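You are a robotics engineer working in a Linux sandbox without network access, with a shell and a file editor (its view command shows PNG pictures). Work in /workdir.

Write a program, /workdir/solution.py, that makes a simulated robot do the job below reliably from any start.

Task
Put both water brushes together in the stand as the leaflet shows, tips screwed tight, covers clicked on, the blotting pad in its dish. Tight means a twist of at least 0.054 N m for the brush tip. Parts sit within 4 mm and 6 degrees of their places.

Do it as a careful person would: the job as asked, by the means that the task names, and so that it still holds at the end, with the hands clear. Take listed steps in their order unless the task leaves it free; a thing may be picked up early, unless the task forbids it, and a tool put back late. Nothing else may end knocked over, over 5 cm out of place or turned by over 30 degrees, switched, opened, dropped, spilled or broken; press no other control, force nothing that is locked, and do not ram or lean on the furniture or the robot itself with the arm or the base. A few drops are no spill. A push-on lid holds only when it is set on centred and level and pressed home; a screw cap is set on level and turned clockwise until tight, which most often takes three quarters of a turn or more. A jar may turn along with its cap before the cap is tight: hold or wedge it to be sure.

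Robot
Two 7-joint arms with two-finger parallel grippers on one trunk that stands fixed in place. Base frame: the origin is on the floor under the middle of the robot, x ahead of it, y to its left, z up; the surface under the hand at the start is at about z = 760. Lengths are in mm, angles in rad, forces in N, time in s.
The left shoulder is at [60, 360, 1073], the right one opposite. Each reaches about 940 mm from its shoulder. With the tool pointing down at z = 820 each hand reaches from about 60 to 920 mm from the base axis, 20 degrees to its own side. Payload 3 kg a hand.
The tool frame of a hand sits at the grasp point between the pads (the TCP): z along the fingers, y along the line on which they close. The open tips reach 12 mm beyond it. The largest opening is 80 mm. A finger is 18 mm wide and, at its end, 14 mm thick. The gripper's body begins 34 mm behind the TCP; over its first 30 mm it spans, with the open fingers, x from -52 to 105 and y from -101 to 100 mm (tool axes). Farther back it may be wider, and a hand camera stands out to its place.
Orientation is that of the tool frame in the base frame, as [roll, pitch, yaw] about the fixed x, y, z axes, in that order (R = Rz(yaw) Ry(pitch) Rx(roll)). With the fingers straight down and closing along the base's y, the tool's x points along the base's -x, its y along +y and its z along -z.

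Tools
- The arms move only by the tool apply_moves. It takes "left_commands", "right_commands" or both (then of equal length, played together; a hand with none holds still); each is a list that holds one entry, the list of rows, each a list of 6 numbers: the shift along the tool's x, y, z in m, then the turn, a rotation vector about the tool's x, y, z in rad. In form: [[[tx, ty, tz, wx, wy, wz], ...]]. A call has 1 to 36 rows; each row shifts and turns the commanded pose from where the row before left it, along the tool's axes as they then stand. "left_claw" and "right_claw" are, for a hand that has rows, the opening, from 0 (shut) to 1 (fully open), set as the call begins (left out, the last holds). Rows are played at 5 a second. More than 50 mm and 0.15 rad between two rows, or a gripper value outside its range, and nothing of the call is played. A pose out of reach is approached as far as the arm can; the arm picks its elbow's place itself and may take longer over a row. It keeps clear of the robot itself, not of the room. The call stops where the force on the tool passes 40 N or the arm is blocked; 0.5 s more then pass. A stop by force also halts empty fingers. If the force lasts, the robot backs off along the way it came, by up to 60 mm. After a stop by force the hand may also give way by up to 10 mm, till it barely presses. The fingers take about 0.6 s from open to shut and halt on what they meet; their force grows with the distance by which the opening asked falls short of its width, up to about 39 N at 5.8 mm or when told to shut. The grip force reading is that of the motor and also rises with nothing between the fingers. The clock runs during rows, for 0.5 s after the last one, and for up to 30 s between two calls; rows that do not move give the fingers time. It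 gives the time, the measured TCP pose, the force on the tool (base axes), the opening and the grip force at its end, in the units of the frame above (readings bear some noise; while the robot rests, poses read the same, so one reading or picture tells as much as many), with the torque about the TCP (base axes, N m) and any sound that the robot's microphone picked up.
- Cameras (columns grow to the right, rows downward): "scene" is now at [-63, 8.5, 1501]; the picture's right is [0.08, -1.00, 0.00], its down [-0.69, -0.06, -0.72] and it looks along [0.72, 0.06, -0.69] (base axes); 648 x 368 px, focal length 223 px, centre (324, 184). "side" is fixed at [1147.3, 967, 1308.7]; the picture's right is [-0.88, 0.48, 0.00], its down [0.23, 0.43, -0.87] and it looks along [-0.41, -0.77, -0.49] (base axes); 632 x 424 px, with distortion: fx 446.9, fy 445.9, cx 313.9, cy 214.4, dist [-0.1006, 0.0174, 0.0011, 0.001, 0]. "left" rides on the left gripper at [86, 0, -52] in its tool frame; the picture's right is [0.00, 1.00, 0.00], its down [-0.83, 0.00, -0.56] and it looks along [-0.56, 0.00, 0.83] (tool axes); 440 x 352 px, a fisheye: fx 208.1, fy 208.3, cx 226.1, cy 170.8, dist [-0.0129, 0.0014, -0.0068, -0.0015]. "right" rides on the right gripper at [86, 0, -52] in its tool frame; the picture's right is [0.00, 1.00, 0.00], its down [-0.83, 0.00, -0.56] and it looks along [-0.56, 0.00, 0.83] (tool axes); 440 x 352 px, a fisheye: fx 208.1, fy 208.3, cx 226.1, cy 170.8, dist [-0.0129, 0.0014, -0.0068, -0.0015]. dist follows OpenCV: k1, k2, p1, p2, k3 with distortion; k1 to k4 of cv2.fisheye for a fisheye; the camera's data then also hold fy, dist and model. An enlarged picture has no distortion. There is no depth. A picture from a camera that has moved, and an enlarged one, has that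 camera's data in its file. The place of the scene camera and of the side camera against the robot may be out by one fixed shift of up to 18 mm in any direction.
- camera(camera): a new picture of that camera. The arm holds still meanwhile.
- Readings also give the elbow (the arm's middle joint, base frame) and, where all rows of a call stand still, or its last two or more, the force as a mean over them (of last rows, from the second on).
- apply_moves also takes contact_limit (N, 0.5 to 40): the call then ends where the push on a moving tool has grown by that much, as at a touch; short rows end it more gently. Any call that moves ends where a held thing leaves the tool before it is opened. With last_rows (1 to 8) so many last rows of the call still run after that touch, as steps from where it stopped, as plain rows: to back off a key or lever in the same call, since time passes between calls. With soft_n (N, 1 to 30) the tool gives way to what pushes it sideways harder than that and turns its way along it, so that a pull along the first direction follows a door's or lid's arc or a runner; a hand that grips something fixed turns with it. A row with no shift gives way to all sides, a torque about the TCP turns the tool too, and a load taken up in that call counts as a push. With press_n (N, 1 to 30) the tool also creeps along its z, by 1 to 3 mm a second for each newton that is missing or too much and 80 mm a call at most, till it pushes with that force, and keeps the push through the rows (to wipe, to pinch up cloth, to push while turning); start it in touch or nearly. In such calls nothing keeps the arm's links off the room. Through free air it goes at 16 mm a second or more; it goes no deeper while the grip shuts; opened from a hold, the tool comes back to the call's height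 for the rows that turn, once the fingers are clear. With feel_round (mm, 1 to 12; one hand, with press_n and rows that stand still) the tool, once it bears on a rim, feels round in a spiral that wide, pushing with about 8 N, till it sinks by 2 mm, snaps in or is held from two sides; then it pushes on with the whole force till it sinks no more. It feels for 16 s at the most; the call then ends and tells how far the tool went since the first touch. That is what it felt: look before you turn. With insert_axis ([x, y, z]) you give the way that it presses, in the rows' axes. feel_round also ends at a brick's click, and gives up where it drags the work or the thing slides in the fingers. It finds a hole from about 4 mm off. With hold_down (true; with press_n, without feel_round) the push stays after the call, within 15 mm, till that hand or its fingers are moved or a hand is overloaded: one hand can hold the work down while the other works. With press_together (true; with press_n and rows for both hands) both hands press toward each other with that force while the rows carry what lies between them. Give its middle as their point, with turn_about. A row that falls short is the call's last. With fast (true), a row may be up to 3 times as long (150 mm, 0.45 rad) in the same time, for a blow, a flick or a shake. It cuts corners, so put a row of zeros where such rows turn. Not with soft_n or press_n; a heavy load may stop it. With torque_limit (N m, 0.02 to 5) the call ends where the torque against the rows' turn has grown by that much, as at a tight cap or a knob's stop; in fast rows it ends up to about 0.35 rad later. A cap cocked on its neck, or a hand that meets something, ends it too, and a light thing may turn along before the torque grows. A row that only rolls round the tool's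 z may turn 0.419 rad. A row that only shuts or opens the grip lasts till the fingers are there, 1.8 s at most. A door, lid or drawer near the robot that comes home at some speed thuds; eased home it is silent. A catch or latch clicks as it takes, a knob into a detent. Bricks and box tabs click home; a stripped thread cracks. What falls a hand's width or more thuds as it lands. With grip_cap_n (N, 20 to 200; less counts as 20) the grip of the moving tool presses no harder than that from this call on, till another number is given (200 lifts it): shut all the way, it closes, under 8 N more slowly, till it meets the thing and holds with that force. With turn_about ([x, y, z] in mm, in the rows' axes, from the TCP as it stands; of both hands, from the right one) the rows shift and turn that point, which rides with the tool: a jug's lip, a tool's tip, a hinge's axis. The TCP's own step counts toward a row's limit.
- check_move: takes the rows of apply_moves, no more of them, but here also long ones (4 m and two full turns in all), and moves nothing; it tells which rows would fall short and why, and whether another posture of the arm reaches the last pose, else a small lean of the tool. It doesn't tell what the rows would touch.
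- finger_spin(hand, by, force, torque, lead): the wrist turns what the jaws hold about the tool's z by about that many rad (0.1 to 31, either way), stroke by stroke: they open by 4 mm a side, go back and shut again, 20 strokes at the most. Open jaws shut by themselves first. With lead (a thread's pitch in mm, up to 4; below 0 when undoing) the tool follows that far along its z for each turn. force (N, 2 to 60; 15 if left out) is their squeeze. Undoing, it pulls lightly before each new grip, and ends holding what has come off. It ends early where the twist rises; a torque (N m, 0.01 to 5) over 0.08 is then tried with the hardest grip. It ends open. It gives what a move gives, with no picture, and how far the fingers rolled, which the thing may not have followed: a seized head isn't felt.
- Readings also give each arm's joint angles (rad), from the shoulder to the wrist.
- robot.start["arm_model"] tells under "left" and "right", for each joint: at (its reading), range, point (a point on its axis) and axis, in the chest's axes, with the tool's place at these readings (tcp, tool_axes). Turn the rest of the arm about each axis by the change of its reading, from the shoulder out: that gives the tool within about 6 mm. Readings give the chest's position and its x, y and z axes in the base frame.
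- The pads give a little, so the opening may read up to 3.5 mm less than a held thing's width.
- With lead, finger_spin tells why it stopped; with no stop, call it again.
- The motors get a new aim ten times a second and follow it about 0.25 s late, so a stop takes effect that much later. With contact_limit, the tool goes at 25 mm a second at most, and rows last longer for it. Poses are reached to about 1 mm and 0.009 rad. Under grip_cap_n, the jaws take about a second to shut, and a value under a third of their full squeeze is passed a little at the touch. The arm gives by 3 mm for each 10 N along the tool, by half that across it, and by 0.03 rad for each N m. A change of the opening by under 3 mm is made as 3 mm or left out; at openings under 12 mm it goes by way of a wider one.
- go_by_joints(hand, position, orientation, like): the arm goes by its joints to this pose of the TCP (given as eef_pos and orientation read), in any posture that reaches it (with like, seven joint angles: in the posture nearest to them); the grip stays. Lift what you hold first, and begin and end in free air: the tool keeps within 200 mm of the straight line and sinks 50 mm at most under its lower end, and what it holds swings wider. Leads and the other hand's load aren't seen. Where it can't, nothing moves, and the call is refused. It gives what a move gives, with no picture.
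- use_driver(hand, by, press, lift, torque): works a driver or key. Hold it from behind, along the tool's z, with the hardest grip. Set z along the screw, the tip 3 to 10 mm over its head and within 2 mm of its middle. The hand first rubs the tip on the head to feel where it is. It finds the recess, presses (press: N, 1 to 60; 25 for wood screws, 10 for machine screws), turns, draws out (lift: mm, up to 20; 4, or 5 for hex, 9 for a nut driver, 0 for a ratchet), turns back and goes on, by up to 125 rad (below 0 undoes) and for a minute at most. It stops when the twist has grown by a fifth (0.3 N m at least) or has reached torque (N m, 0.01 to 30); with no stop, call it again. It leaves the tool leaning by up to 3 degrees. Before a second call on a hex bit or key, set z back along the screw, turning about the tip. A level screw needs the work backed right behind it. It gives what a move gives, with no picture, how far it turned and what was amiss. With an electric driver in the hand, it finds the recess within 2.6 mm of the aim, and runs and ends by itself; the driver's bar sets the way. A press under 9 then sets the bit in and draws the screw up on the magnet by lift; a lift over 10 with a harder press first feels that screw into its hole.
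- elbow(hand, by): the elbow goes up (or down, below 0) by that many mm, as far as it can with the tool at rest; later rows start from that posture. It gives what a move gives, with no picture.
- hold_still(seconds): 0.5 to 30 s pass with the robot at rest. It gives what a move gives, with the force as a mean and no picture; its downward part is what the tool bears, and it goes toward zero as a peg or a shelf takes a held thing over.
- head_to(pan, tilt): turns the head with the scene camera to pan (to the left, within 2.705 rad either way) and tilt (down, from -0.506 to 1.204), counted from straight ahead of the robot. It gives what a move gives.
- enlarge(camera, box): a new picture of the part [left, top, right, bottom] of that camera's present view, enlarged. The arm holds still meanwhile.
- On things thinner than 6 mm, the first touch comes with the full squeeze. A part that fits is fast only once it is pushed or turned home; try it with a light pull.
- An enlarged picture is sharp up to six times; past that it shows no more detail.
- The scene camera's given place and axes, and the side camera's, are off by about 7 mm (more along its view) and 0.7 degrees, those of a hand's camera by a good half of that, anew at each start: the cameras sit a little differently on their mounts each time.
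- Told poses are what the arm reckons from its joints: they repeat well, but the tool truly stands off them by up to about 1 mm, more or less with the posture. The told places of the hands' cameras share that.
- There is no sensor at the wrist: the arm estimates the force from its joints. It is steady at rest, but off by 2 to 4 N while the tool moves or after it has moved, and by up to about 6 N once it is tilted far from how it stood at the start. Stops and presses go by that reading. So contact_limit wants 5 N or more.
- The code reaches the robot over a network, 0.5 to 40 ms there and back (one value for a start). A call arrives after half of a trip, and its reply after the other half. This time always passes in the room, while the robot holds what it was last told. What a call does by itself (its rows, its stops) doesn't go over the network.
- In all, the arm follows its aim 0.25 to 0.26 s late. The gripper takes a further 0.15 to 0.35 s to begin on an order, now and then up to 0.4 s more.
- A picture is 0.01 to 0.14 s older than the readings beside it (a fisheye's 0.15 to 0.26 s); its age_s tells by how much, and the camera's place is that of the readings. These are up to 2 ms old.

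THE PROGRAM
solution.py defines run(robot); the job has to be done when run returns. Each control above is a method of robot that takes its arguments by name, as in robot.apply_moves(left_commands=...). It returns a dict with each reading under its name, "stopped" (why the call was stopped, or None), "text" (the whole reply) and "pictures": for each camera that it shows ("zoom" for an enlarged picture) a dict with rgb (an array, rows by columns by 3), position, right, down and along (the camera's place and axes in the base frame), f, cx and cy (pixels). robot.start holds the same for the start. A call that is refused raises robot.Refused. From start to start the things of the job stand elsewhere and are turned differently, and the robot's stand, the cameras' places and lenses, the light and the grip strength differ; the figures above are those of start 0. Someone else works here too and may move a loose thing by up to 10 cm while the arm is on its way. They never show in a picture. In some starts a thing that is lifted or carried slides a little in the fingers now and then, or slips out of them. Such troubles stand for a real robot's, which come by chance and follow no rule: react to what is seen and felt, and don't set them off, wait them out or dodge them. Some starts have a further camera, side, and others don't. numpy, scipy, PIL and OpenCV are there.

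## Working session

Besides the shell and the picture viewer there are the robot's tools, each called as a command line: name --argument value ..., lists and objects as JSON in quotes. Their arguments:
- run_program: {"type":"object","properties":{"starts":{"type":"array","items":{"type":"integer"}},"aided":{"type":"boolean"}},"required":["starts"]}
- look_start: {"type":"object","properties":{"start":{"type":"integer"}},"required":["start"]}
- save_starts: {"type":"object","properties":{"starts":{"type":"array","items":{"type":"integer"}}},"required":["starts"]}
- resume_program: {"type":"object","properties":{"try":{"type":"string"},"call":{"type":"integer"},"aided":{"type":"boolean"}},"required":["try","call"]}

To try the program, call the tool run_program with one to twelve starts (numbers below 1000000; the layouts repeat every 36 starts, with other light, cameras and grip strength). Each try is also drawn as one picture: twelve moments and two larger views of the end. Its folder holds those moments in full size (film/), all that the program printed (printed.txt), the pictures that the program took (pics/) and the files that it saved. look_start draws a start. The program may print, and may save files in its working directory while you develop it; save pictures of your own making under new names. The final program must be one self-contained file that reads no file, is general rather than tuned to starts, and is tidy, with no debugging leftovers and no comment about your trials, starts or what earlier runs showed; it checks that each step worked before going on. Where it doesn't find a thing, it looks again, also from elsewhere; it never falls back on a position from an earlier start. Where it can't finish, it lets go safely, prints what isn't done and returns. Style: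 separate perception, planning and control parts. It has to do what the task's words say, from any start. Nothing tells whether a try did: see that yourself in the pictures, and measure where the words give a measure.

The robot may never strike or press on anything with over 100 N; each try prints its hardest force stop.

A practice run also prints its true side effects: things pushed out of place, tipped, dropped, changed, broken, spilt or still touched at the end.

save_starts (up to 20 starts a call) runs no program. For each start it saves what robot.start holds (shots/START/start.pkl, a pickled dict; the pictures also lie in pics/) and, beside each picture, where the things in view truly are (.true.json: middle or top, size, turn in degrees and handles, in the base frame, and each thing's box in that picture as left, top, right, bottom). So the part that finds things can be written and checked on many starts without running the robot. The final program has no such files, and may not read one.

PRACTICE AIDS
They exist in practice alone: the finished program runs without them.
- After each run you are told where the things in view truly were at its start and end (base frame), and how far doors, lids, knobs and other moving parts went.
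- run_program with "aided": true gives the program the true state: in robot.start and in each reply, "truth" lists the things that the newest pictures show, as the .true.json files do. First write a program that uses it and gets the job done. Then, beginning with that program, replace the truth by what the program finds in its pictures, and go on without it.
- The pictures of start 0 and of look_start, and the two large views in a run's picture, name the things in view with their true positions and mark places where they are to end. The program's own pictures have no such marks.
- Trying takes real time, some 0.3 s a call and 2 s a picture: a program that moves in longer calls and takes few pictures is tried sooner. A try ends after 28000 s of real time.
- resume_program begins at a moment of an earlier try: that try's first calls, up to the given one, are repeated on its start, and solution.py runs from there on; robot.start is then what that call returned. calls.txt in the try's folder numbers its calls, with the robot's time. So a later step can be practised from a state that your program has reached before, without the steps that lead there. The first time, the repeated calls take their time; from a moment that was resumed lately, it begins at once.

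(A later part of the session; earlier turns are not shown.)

```bash
cd /workdir; ls; ls dev dev/src; wc -l dev/src/*.py; cat dev/build.sh; cat dev/debug.py
```

```text
dev
pics
runs
shots
solution.py
start0
summ.py
dev:
base.py
bench_fit.py
brief.sh
build.sh
collect1.py
collect2.py
collect3.py
debug.py
exp.py
kin.py
lab.py
mk.sh
mock.py
mont.py
profile.py
s0.py
show.py
src
src_v1
src_v2
src_v3
src_v4
src_v5
t1.py
t2.py
truths.pkl
util.py

dev/src:
a_geometry.py
b_models.py
c_perception.py
d_planning.py
e_control.py
f_task.py
   180 dev/src/a_geometry.py
   261 dev/src/b_models.py
   543 dev/src/c_perception.py
   576 dev/src/d_planning.py
   151 dev/src/e_control.py
   883 dev/src/f_task.py
  2594 total
cd /workdir; cat dev/src/[a-f]_*.py "$@" > solution.py
# ---- development hooks ----
import pickle,time,traceback
np.set_printoptions(precision=2,suppress=True,linewidth=200)
LOG=[]; NOW={'n':0,'truth':None,'t':0,'pic':0}
TRACE=[]; _print=print
def say(*a): TRACE.append(' '.join(map(str,(f"[{NOW['n']} {NOW['t']:.0f}s]",*a))))
def print(*a):
    say(*a)
    if not str(a[0]).startswith('Setback'): _print(*a)
_call=Link.call
def call(self,name,**a):
    NOW['n']+=1
    if NOW['n']>2000 and 'finish' not in [f.name for f in traceback.extract_stack()]: raise RuntimeError('budget')
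    try: r=_call(self,name,**a)
    except Trouble as t: say('REFUSED',str(t)[-40:],np.array(a.get('position',0)),np.array(a.get('like',0)),self.readings[a['hand']+'_joint angles'] if 'hand' in a else ''); raise
    NOW['t']=r.get('time',NOW['t'])
    if r.get('truth'): NOW['truth']=r['truth']
    if r.get('stopped') and 'changed by as mu' not in r['stopped']: say('STOP',name,r['stopped'][:150])
    for l in r['text'].splitlines():
        if l.startswith('heard'): say(l)
    return r
Link.call=call
_vi=View.__init__
def vi(self,picture,*a,**k):
    _vi(self,picture,*a,**k); self.n=NOW['n']
View.__init__=vi
def pack(v): return dict(n=v.n,rgb=np.clip(v.rgb,0,255).astype(np.uint8),frame=v.frame.copy(),focal=v.focal,centre=v.centre,screens=[(b.frame,b.half) for b in v.screens])
VIEWS={}
def keep(views):
    for v in views: VIEWS[v.n]=pack(v)
    return [v.n for v in views]
def true_near(name,p):
    T=[t for t in NOW['truth'] or [] if name in t['name'] and t['name'].startswith(('brush','blot')) and 'centre' in t]
    if not T: return ''
    t=min(T,key=lambda t:np.linalg.norm(np.array(t['centre'])-p)); return f"true {np.array(t['centre'])-p} yaw {t.get('yaw')} tilt {t.get('tilt')}"
def bx(boxes): return [(b.frame,b.half) for b in boxes]
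_fp=fit_part
def fit_part(views,part,guess,spread,others=(),boxes=(),pivot=None):
    f=_fp(views,part,guess,spread,others,boxes,pivot); m=transform(f.frame,part.shape.middle); who=traceback.extract_stack()[-2].name
    LOG.append(dict(what='fit',who=who,frames=[v.frame.copy() for v in views],views=keep(views),kind=part.kind,pieces=part.shape.pieces,colour=part.colour,guess=guess,spread=spread,pivot=pivot,boxes=bx(boxes),others=[(o.kind,o.colour,o.frame) for o in others],frame=f.frame,support=f.support,cover=f.cover,truth=NOW['truth']))
    d=inverse(guess)@f.frame; pv=part.shape.middle if pivot is None else pivot
    say(' fit',who,part.name,m,f'hd {heading_of(f.frame[:3,2])/DEG:.0f} tilt {math.acos(np.clip(f.frame[2,2],-1,1))/DEG:.1f} sup {f.support:.2f} cov {f.cover:.2f} d',transform(d,pv)-pv,turn_vector(d[:3,:3])/DEG,f'open {open_at_foot(views,f.frame,boxes):.2f}' if part.kind=='cover' and who in('measure_lying','last_look') else '',true_near(part.kind,m) if part.kind!='brush' else '')
    return f
_fs=fit_stand
def fit_stand(views,guess,boxes=(),**k):
    f=_fs(views,guess,boxes,**k)
    LOG.append(dict(what='stand',views=keep(views),guess=guess,boxes=bx(boxes),frame=f.frame,correction=f.correction,support=f.support))
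    say(' stand',f.frame[:3,3],f'{heading_of(f.frame[:3,0])/DEG:.2f} sup {f.support:.2f}'); return f
_sp=spot_parts
def spot_parts(view,parts,*a):
    r=_sp(view,parts,*a); LOG.append(dict(what='spot',views=keep([view]),found=[(p.kind,p.colour,f) for p,f in r.items()],wanted=[(p.kind,p.colour) for p in parts],args=a[:3],truth=NOW['truth']))
    say(' spot missing',[p.name for p in parts if p not in r]); return r
def wrap(cls,name,show=lambda s,a,r:''):
    f=getattr(cls,name)
    def g(self,*a,**k):
        t=time.process_time(); r=f(self,*a,**k)
        say(name,*[x.name if isinstance(x,Part) else x.side for x in a if isinstance(x,(Part,Arm))],show(self,a,r),f'cpu {time.process_time()-t:.1f}' if time.process_time()-t>4 else ''); return r
    setattr(cls,name,g)
def gr(s,a,r):
    if r is None: return 'none'
    g=r.grasp; o=g.offset; return f'{r.arm.side} bite {g.bite:.1f} off {inverse(o)[:3,3]} toolz {inverse(o)[:3,2]} open {g.opening:.0f} cost {g.cost:.1f}/{r.cost:.1f} way {r.way[-2:][0]}'
wrap(Bench,'calibrate',lambda s,a,r:f'{a[0].correction[:3,3]} {turn_vector(a[0].correction[:3,:3])/DEG} {a[0].balance}')
wrap(Bench,'measure_leaflet',lambda s,a,r:f'{transform(s.leaflet,(96.5,210,132.5))} {heading_of(s.leaflet[:3,0])/DEG:.1f}')
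_take=Job.take
def take(s,p,R): say('TAKE',p.name,traceback.extract_stack()[-2].name,gr(s,0,R)); _take(s,p,R)
Job.take=take
wrap(Job,'choose_shove',lambda s,a,r:r and gr(s,0,r)+f' push {r.push}'); wrap(Job,'shove',lambda s,a,r:f'{a[0].hub}')
wrap(Job,'close_on',lambda s,a,r:f'w {a[0].opening} F {a[0].reading("gripper_force")} dz {a[0].tool[2,3]-a[3][2,3]:.1f}')
wrap(Job,'lower',lambda s,a,r:f'{r} left {s.hold.arm.tool[:3,3]-a[0][:3,3]} F {s.hold.arm.reading("wrist_force")} q {s.hold.arm.joints}')
wrap(Bench,'post_watcher',lambda s,a,r:r and f'{r.side} {r.tool[:3,3]} q {r.joints}'); wrap(Bench,'misplaced',lambda s,a,r:f'{[p.name for p in r]}'); wrap(Job,'lay_down'); wrap(Job,'let_go'); wrap(Bench,'search')
wrap(Job,'reach_over',lambda s,a,r:f'{r[0].side} q {r[0].joints}')
wrap(Arm,'spin',lambda s,a,r:f'{r} {s.tool[:3,3]} F {s.reading("wrist_force")} q7 {s.joints[6]}')
wrap(Arm,'press',lambda s,a,r:f'{a[0]} {r} {s.tool[:3,3]} F {s.reading("wrist_force")}')
def yaws(s):
    if NOW['truth'] is None: return ''
    s.link.call('camera',camera=s.side); return [(t['centre'],t.get('yaw')) for t in NOW['truth'] if t['name'] in('brush barrel','brush stand')]
wrap(Arm,'spin',lambda s,a,r:yaws(s) if r[1] else '')
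wrap(Job,'screw',lambda s,a,r:yaws(min(s.arms,key=lambda m:m.tool[2,3])))
_run=run
def run(robot):
    try: _run(robot)
    except Exception: traceback.print_exc(); print(traceback.format_exc())
    finally: print('setbacks',sum('Setback' in l for l in TRACE),'cpu',round(time.process_time())); open('trace.txt','w').write('\n'.join(TRACE)+'\n'); pickle.dump((LOG,VIEWS),open('log.pkl','wb'))
```

```bash
cd /workdir; cat dev/src/a_geometry.py dev/src/b_models.py
```

```text
"""Puts two water brushes together in their stand and the blotting pad in its dish.

Lengths are in mm and angles in rad. A pose is a 4 x 4 matrix in the base frame unless its name
says otherwise. The parts of the file: geometry, models of the things, perception, planning,
control, and the job itself.
"""
import contextlib
import functools
import itertools
import math
from dataclasses import dataclass, replace

import cv2
import numpy as np
from scipy.ndimage import map_coordinates
from scipy.optimize import least_squares
from scipy.sparse.csgraph import dijkstra
from scipy.spatial.transform import Rotation

# ======================================================================================
# Geometry
# ======================================================================================

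X, Y, Z = np.eye(3)
DEG = math.pi / 180


def unit(vector):
    vector = np.asarray(vector, float)
    return vector / np.linalg.norm(vector, axis=-1, keepdims=True)


def turn(vector):
    """The rotation matrix of a rotation vector."""
    return cv2.Rodrigues(np.array(vector, float))[0]


def turn_vector(rotation):
    return Rotation.from_matrix(rotation).as_rotvec()


def roll_pitch_yaw(rotation):
    yaw = math.atan2(rotation[1, 0], rotation[0, 0])
    rest = turn(-Z * yaw) @ rotation
    return [math.atan2(-rest[1, 2], rest[1, 1]), math.atan2(-rest[2, 0], rest[0, 0]), yaw]


def pose(position=(0, 0, 0), rotation=np.eye(3)):
    result = np.eye(4)
    result[:3, :3], result[:3, 3] = rotation, position
    return result


def poses(positions, rotations):
    result = np.tile(np.eye(4), (len(rotations), 1, 1))
    result[:, :3, :3], result[:, :3, 3] = rotations, positions
    return result


def turns(axis, angles):
    return Rotation.from_rotvec(np.outer(angles, axis)).as_matrix()


def combinations(*choices):
    """All combinations of some choices, as one array for each."""
    return [grid.ravel() for grid in np.meshgrid(*choices, indexing='ij')]


def inverse(frame):
    return pose(-frame[:3, 3] @ frame[:3, :3], frame[:3, :3].T)


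def transform(frame, points):
    return np.asarray(points, float) @ frame[:3, :3].T + frame[:3, 3]


def placed(frames, points):
    """Points transformed by each of many poses."""
    return points @ frames[:, :3, :3].transpose(0, 2, 1) + frames[:, None, :3, 3]


def shifted(frame, shift):
    """The pose moved along the base axes."""
    return pose(frame[:3, 3] + shift, frame[:3, :3])


def nudged(frame, step, pivot=np.zeros(3)):
    """The pose shifted by step[:3] and turned by step[3:] about a pivot, in its own axes."""
    rotation = turn(step[3:])
    return frame @ pose(step[:3] + pivot - rotation @ pivot, rotation)


def axes(z, x):
    """The rotation with this z axis whose x axis lies nearest to x."""
    z = unit(z)
    y = unit(np.cross(z, x))
    return np.column_stack([np.cross(y, z), y, z])


def level(heading):
    """The horizontal unit vector of a heading."""
    return np.array([math.cos(heading), math.sin(heading), 0.0])


def heading_of(vector):
    return math.atan2(vector[1], vector[0])


def angle_between(first, second):
    return math.acos(np.clip(unit(first) @ unit(second), -1, 1))


def difference(first, second):
    """The distance and the angle between two poses."""
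    return (np.linalg.norm(first[:3, 3] - second[:3, 3]),
            np.linalg.norm(turn_vector(first[:3, :3].T @ second[:3, :3])))


def between(first, second, share):
    rotation = first[:3, :3] @ turn(share * turn_vector(first[:3, :3].T @ second[:3, :3]))
    return pose((1 - share) * first[:3, 3] + share * second[:3, 3], rotation)


def corners(low, high):
    return np.array(list(itertools.product(*zip(low, high))), float)


def box_surface(low, high, spacing):
    """Points spread over the faces of a box."""
    ticks = [np.linspace(a, b, max(2, math.ceil((b - a) / spacing) + 1)) for a, b in zip(low, high)]
    points = np.array(list(itertools.product(*ticks)))
    return points[(np.isclose(points, low) | np.isclose(points, high)).any(axis=1)]


@dataclass
class Box:
    """A box with rounded edges, given by its middle pose and its half sizes."""
    frame: np.ndarray
    half: np.ndarray
    rounding: float = 0.0
    overhangs: bool = False

    @classmethod
    def spanning(cls, frame, low, high, rounding=0.0, overhangs=False):
        low, high = np.array(low, float), np.array(high, float)
        return cls(frame @ pose((low + high) / 2), (high - low) / 2, rounding, overhangs)

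    @classmethod
    def stack(cls, boxes):
        """Many boxes as one, whose distances come in one row for each."""
        return cls(np.array([box.frame for box in boxes])[:, None], np.array([box.half for box in boxes])[:, None],
                   np.array([box.rounding for box in boxes])[:, None])

    def grown(self, margin):
        return Box(self.frame, self.half + margin, self.rounding + margin)

    def distance(self, points):
        """The signed distances of points from the surface."""
        rotation = self.frame[:, 0, :3, :3] if self.frame.ndim > 2 else self.frame[:3, :3]
        beyond = np.abs((points - self.frame[..., :3, 3]) @ rotation) - self.half + np.expand_dims(self.rounding, -1)
        outside = np.linalg.norm(np.maximum(beyond, 0), axis=-1)
        return outside + np.minimum(beyond.max(axis=-1), 0) - self.rounding

    def passage(self, starts, rays):
        """At which multiples of their lengths some rays enter and leave the box, its edges taken as sharp."""
        starts, rays = transform(inverse(self.frame), starts), rays @ self.frame[:3, :3]
        rays = np.where(np.abs(rays) < 1e-9, 1e-9, rays)
        first, second = (-self.half - starts) / rays, (self.half - starts) / rays
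        return np.minimum(first, second).max(axis=-1), np.maximum(first, second).min(axis=-1)

    def hides(self, eye, points):
        """Which points the box hides from an eye."""
        enter, leave = self.passage(eye, points - eye)
        return (enter < leave) & (leave > 0) & (enter < 1)


class Trouble(Exception):
    """A step did not work out."""


# ======================================================================================
# Models of the things and of the hand
# ======================================================================================

TABLE_HEIGHT = 760.0

# The stand's frame lies on its top, midway between the holes; y runs from BROAD to FINE.
STAND_TO_TABLE = 40.0
STAND_TO_BOARD = 34.0
TABLE_EDGE = -180.0
SEAT_DEPTH = 26.0
HOLES = {'blue': 25.0, 'orange': -25.0}
HOLE_HALF = (7.1, 9.2)
DISH, DISH_HALF, DISH_RIM = -78.3, 21.4, -16.0

# Heights over a barrel's foot at which the other parts have their own foot.
TIP_SET_ON, TIP_HOME, COVER_HOME = 90.5, 86.0, 103.0
THREAD_PITCH = 1.5


@dataclass
class Shape:
    """A part as a stack of convex pieces along its z axis, with its foot at the origin."""
    name: str
    pieces: list
    bounds: list
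    length: float
    round: bool = False

    @property
    def middle(self):
        return Z * self.length / 2

    @property
    def hub(self):
        """The middle of the coloured pieces."""
        heights = np.concatenate([vertices[:, 2] for vertices, material in self.pieces if material == 'colour'])
        return Z * (heights.min() + heights.max()) / 2

    def boxes(self, frame):
        return [Box.spanning(frame, (-x, -y, low), (x, y, high), rounding)
                for x, y, low, high, rounding in self.bounds]

    def vertices(self):
        return np.vstack([vertices for vertices, _ in self.pieces])

    def skin(self):
        """Points spread evenly over the surface."""
        return np.vstack([section(x, y, height, 2 if self.round else 12, 8) for x, y, low, high, _ in self.bounds
                          for height in np.linspace(low, high, 2 + int((high - low) / 10))])


def section(half_x, half_y, height, squareness=2.0, count=32):
    angles = np.linspace(0, 2 * math.pi, count, endpoint=False)
    ring = np.column_stack([np.cos(angles), np.sin(angles)])
    ring = np.sign(ring) * np.abs(ring) ** (2 / squareness) * (half_x, half_y)
    return np.column_stack([ring, np.full(count, height)])


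def turned_piece(material, *profile):
    """A round piece from pairs of height and radius."""
    return np.vstack([section(radius, radius, height) for height, radius in profile]), material


def barrel_body(foot):
    insets = ((foot, 1.0 if foot == 0 else 0), (foot + 1.5, 0), (83.0, 0), (86.0, 1.0))
    return np.vstack([section(6.55 - inset, 8.55 - inset, height, 3.4) for height, inset in insets]), 'colour'


def pad_body():
    directions = unit([d for d in itertools.product((-1, 0, 1), repeat=3) if any(d)])
    core = corners((-18, -18, 2), (18, 18, 20))
    return np.array([corner + 2 * d for corner in core for d in directions
                     if (d * (corner - 11 * Z) >= 0).all()]), 'colour'


def tip_shape(bristle_radius):
    pieces = [turned_piece('colour', (0, 7.4), (0.8, 8.05), (17.2, 8.0), (17.9, 7.1)),
              turned_piece('colour', (17.9, 5.45), (27.5, 5.45), (31, 3.9)),
              turned_piece('black', (31, 3.85), (43, 0.35 + 0.85 * bristle_radius)),
              turned_piece('white', (43, 0.9 * bristle_radius), (47, bristle_radius), (57, 0.2))]
    return Shape('tip', pieces, [(8, 8, 0, 18.5, 4), (5.4, 5.4, 14, 31, 4), (3.7, 3.7, 28, 57, 3)], 57.0, True)


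NECK = turned_piece('grey', (86, 4.85), (93.5, 4.85), (95, 3.8))
PAD = Shape('pad', [pad_body()], [(20, 20, 0, 22, 2)], 22.0)
BARREL = Shape('barrel', [barrel_body(0), NECK], [(6.5, 8.5, 0, 86, 3), (4.8, 4.8, 82, 95, 3)], 95.0)
TIPS = {'blue': tip_shape(1.92), 'orange': tip_shape(2.9)}
COVER = Shape('cover', [turned_piece('colour', (0, 7.55), (45, 7.6), (47.2, 6.8), (48, 5.5))],
              [(7.5, 7.5, 0, 48, 4)], 48.0, True)


def standing_shape(colour, with_tip):
    """What shows of a barrel in its hole, with or without its tip."""
    body = barrel_body(SEAT_DEPTH - 1)
    if not with_tip:
        return Shape('barrel', [body, NECK], BARREL.bounds, BARREL.length)
    tip = [(vertices + Z * TIP_HOME, material) for vertices, material in TIPS[colour].pieces]
    return Shape('brush', [body, *tip], BARREL.bounds, TIP_HOME + TIPS[colour].length)


@dataclass(eq=False)
class Part:
    """A part of the job. Its pose is sure once it has been looked at closely."""
    shape: Shape
    colour: str
    frame: np.ndarray = None
    sure: bool = False
    seated: bool = False
    fastened: bool = False

    @property
    def kind(self):
        return self.shape.name

    @property
    def name(self):
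        return f'{self.colour} {self.kind}'

    @property
    def hub(self):
        return transform(self.frame, self.shape.hub)

    def extent(self, margin):
        """The corners of a box round the part."""
        vertices = self.shape.vertices()
        return transform(self.frame, corners(vertices.min(axis=0) - margin, vertices.max(axis=0) + margin))


def seat_of(part, stand):
    """The pose in which a part is let go in the stand."""
    if part.kind == 'pad':
        return stand @ pose((0, DISH, -SEAT_DEPTH))
    height = {'barrel': 0.0, 'tip': TIP_SET_ON, 'cover': COVER_HOME}[part.kind]
    return stand @ pose((0, HOLES[part.colour], height - SEAT_DEPTH))


def place_of(part, stand):
    """The pose of a seated part; a tip sinks as it is screwed tight."""
    sunk = TIP_SET_ON - TIP_HOME if part.kind == 'tip' and part.fastened else 0.0
    return shifted(seat_of(part, stand), -Z * sunk)


def symmetries(shape):
    """The moves that leave a shape as it was."""
    count = {'pad': 4, 'barrel': 2}.get(shape.name, 30)
    turns = [pose(rotation=turn(Z * 2 * math.pi * k / count)) for k in range(count)]
    if shape is PAD:
        turns += [nudged(frame, [0, 0, 0, math.pi, 0, 0], shape.middle) for frame in turns]
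    return turns


def stand_boxes(stand):
    return [Box.spanning(stand, (-36, -50, -STAND_TO_BOARD), (36, 53, 0)),
            Box.spanning(stand, (-36, -110, -STAND_TO_BOARD), (36, -50, DISH_RIM))]


def labels(stand):
    """The coloured labels before the holes, as parts that are not to be mistaken for others."""
    shape = Shape('label', [(corners((-3, -10, 0), (3, 10, 0.2)), 'colour')], [], 0.2)
    return [Part(shape, colour, stand @ pose((-15.8, middle, 0))) for colour, middle in HOLES.items()]


def stand_outline():
    """Points on the stand's edges, and the way from white to dark at each."""
    def rectangle(low, high, height, outward, sides=range(4)):
        loop = [(low[0], low[1]), (high[0], low[1]), (high[0], high[1]), (low[0], high[1])]
        for side in sides:
            start, end = (np.array([*loop[k % 4], height]) for k in (side, side + 1))
            for share in np.linspace(0.15, 0.85, 10):
                yield start + share * (end - start), outward * np.cross(unit(end - start), Z)

    edges = [*rectangle((-36, -50), (36, 53), 0, 1), *rectangle((-36, -110), (36, -58), DISH_RIM, 1, (0, 1, 3))]
    for y in HOLES.values():
        edges += rectangle((-HOLE_HALF[0], y - HOLE_HALF[1]), (HOLE_HALF[0], y + HOLE_HALF[1]), 0, -1)
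        edges += rectangle((-18.75, y - 10), (-12.8, y + 10), 0, -1)
    return tuple(np.array(column) for column in zip(*edges))


def bench_boxes(board):
    """The table, the mat with its clutter, and the board with its cradles and pegs.

    The board's frame is that of the stand where it is first seen.
    """
    table, top = -STAND_TO_TABLE, -STAND_TO_BOARD
    spans = [((TABLE_EDGE - 15, -1200, table - 50), (700, 900, table)),
             ((-120, -245, table), (60, 195, top)),
             ((91, -288, table), (450, 228, table + 5)),
             ((125, -700, table), (700, 700, table + 30)),
             ((300, -1200, table), (700, 900, table + 250))]
    for side in (-1, 1):
        for along in (116.5, 174.5):
            y = side * along - 25
            spans.append(((-6, y - 5.5, top), (26, y + 5.5, top + 14.5)))
        for along in (124, 180):
            y = side * along - 25
            spans.append(((-80, y - 5, top), (-70, y + 5, top + 14)))
    spare_barrel = Box(board @ pose((134, 26, table + 12), turn(Z * 40 * DEG)), np.array([48.5, 7.5, 7.5]), 4)
    return [spare_barrel, *(Box.spanning(board, low, high) for low, high in spans)]


# The leaflet leans back over a flat foot; its frame lies at the foot's near right corner.
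LEAFLET_WIDTH, LEAFLET_DEPTH, LEAFLET_SLANT = 420.0, 193.0, 306.0
LEAFLET_SHEET = pose(rotation=turn(Y * 30 * DEG))


def leaflet_boxes(corner):
    """The sheet, the space between its struts, and the foot."""
    sheet = corner @ LEAFLET_SHEET
    return [Box.spanning(sheet, (-6, -4, 0), (7, LEAFLET_WIDTH, LEAFLET_SLANT + 4), overhangs=True),
            Box.spanning(sheet, (0, 78, 0), (170, LEAFLET_WIDTH, 240), overhangs=True),
            Box.spanning(corner, (0, 0, 0), (LEAFLET_DEPTH, LEAFLET_WIDTH, 2))]


def leaflet_outline():
    """Points on the edges at the leaflet's right end, and the ways along those edges."""
    top = transform(LEAFLET_SHEET, Z * LEAFLET_SLANT)
    edges = [(Z, Z + X * LEAFLET_DEPTH), (Z + X * LEAFLET_DEPTH, Z + X * LEAFLET_DEPTH + Y * 70), (X, X + top),
             (np.zeros(3), Y * 200)]
    return (np.vstack([np.linspace(start, end, 32)[1:-1] for start, end in edges]),
            np.repeat([unit(end - start) for start, end in edges], 30, axis=0))


def brush_boxes(stand):
    """The room that the finished brushes take, with a margin."""
    return [Box.spanning(stand, (-12, y - 13, 0), (12, y + 13, 129)) for y in HOLES.values()]


FULL_OPENING = 80.0
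FINGER_REACH = 12.0
FINGER_POINTS = np.vstack([box_surface((-9, 0, -8), (9, 14, FINGER_REACH), 4.7),
                           box_surface((-9, 0, FINGER_REACH - 2.5), (9, 14, FINGER_REACH), 2.6),
                           [(x, y + spread, z) for z, spread in ((-9, 0), (-15, 3), (-22, 8), (-29, 14), (-34, 17))
                            for x in (-11.5, 0, 11.5) for y in (3, 15)]])


def finger_points(opening):
    """Points on both fingers, in the tool frame."""
    finger = FINGER_POINTS + Y * opening / 2
    return np.vstack([finger, finger * (1, -1, 1)])


HAND_POINTS = np.vstack([box_surface((-24, -101, -44), (24, 101, -34), 13),
                         box_surface((-32, -104, -100), (32, 104, -44), 22),
                         box_surface((-52, -18, -76), (-28, 18, -37), 14),
                         box_surface((70, -18, -76), (106, 18, -41), 12),
                         box_surface((32, -8, -80), (70, 8, -56), 14)])
HAND_CORNERS = np.array([(0, 0, FINGER_REACH), (0, -104, -40), (0, 104, -40), (106, 0, -45)])


def hand_boxes(tool, opening):
    """What the hand hides from its own camera."""
    boxes = [Box.spanning(tool, (-30, -101, -100), (26, 101, -37))]
    for side in (-1, 1):
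        finger = tool @ pose(Y * side * opening / 2, turn(Z * math.pi * (side < 0)))
        link = finger @ pose((0, 9, -6), turn(X * 33 * DEG))
        boxes += [Box.spanning(finger, (-9.5, 0.3, -10), (9.5, 14.5, FINGER_REACH + 0.5)),
                  Box.spanning(link, (-12, -9, -40), (12, 7, 0))]
    return boxes
```

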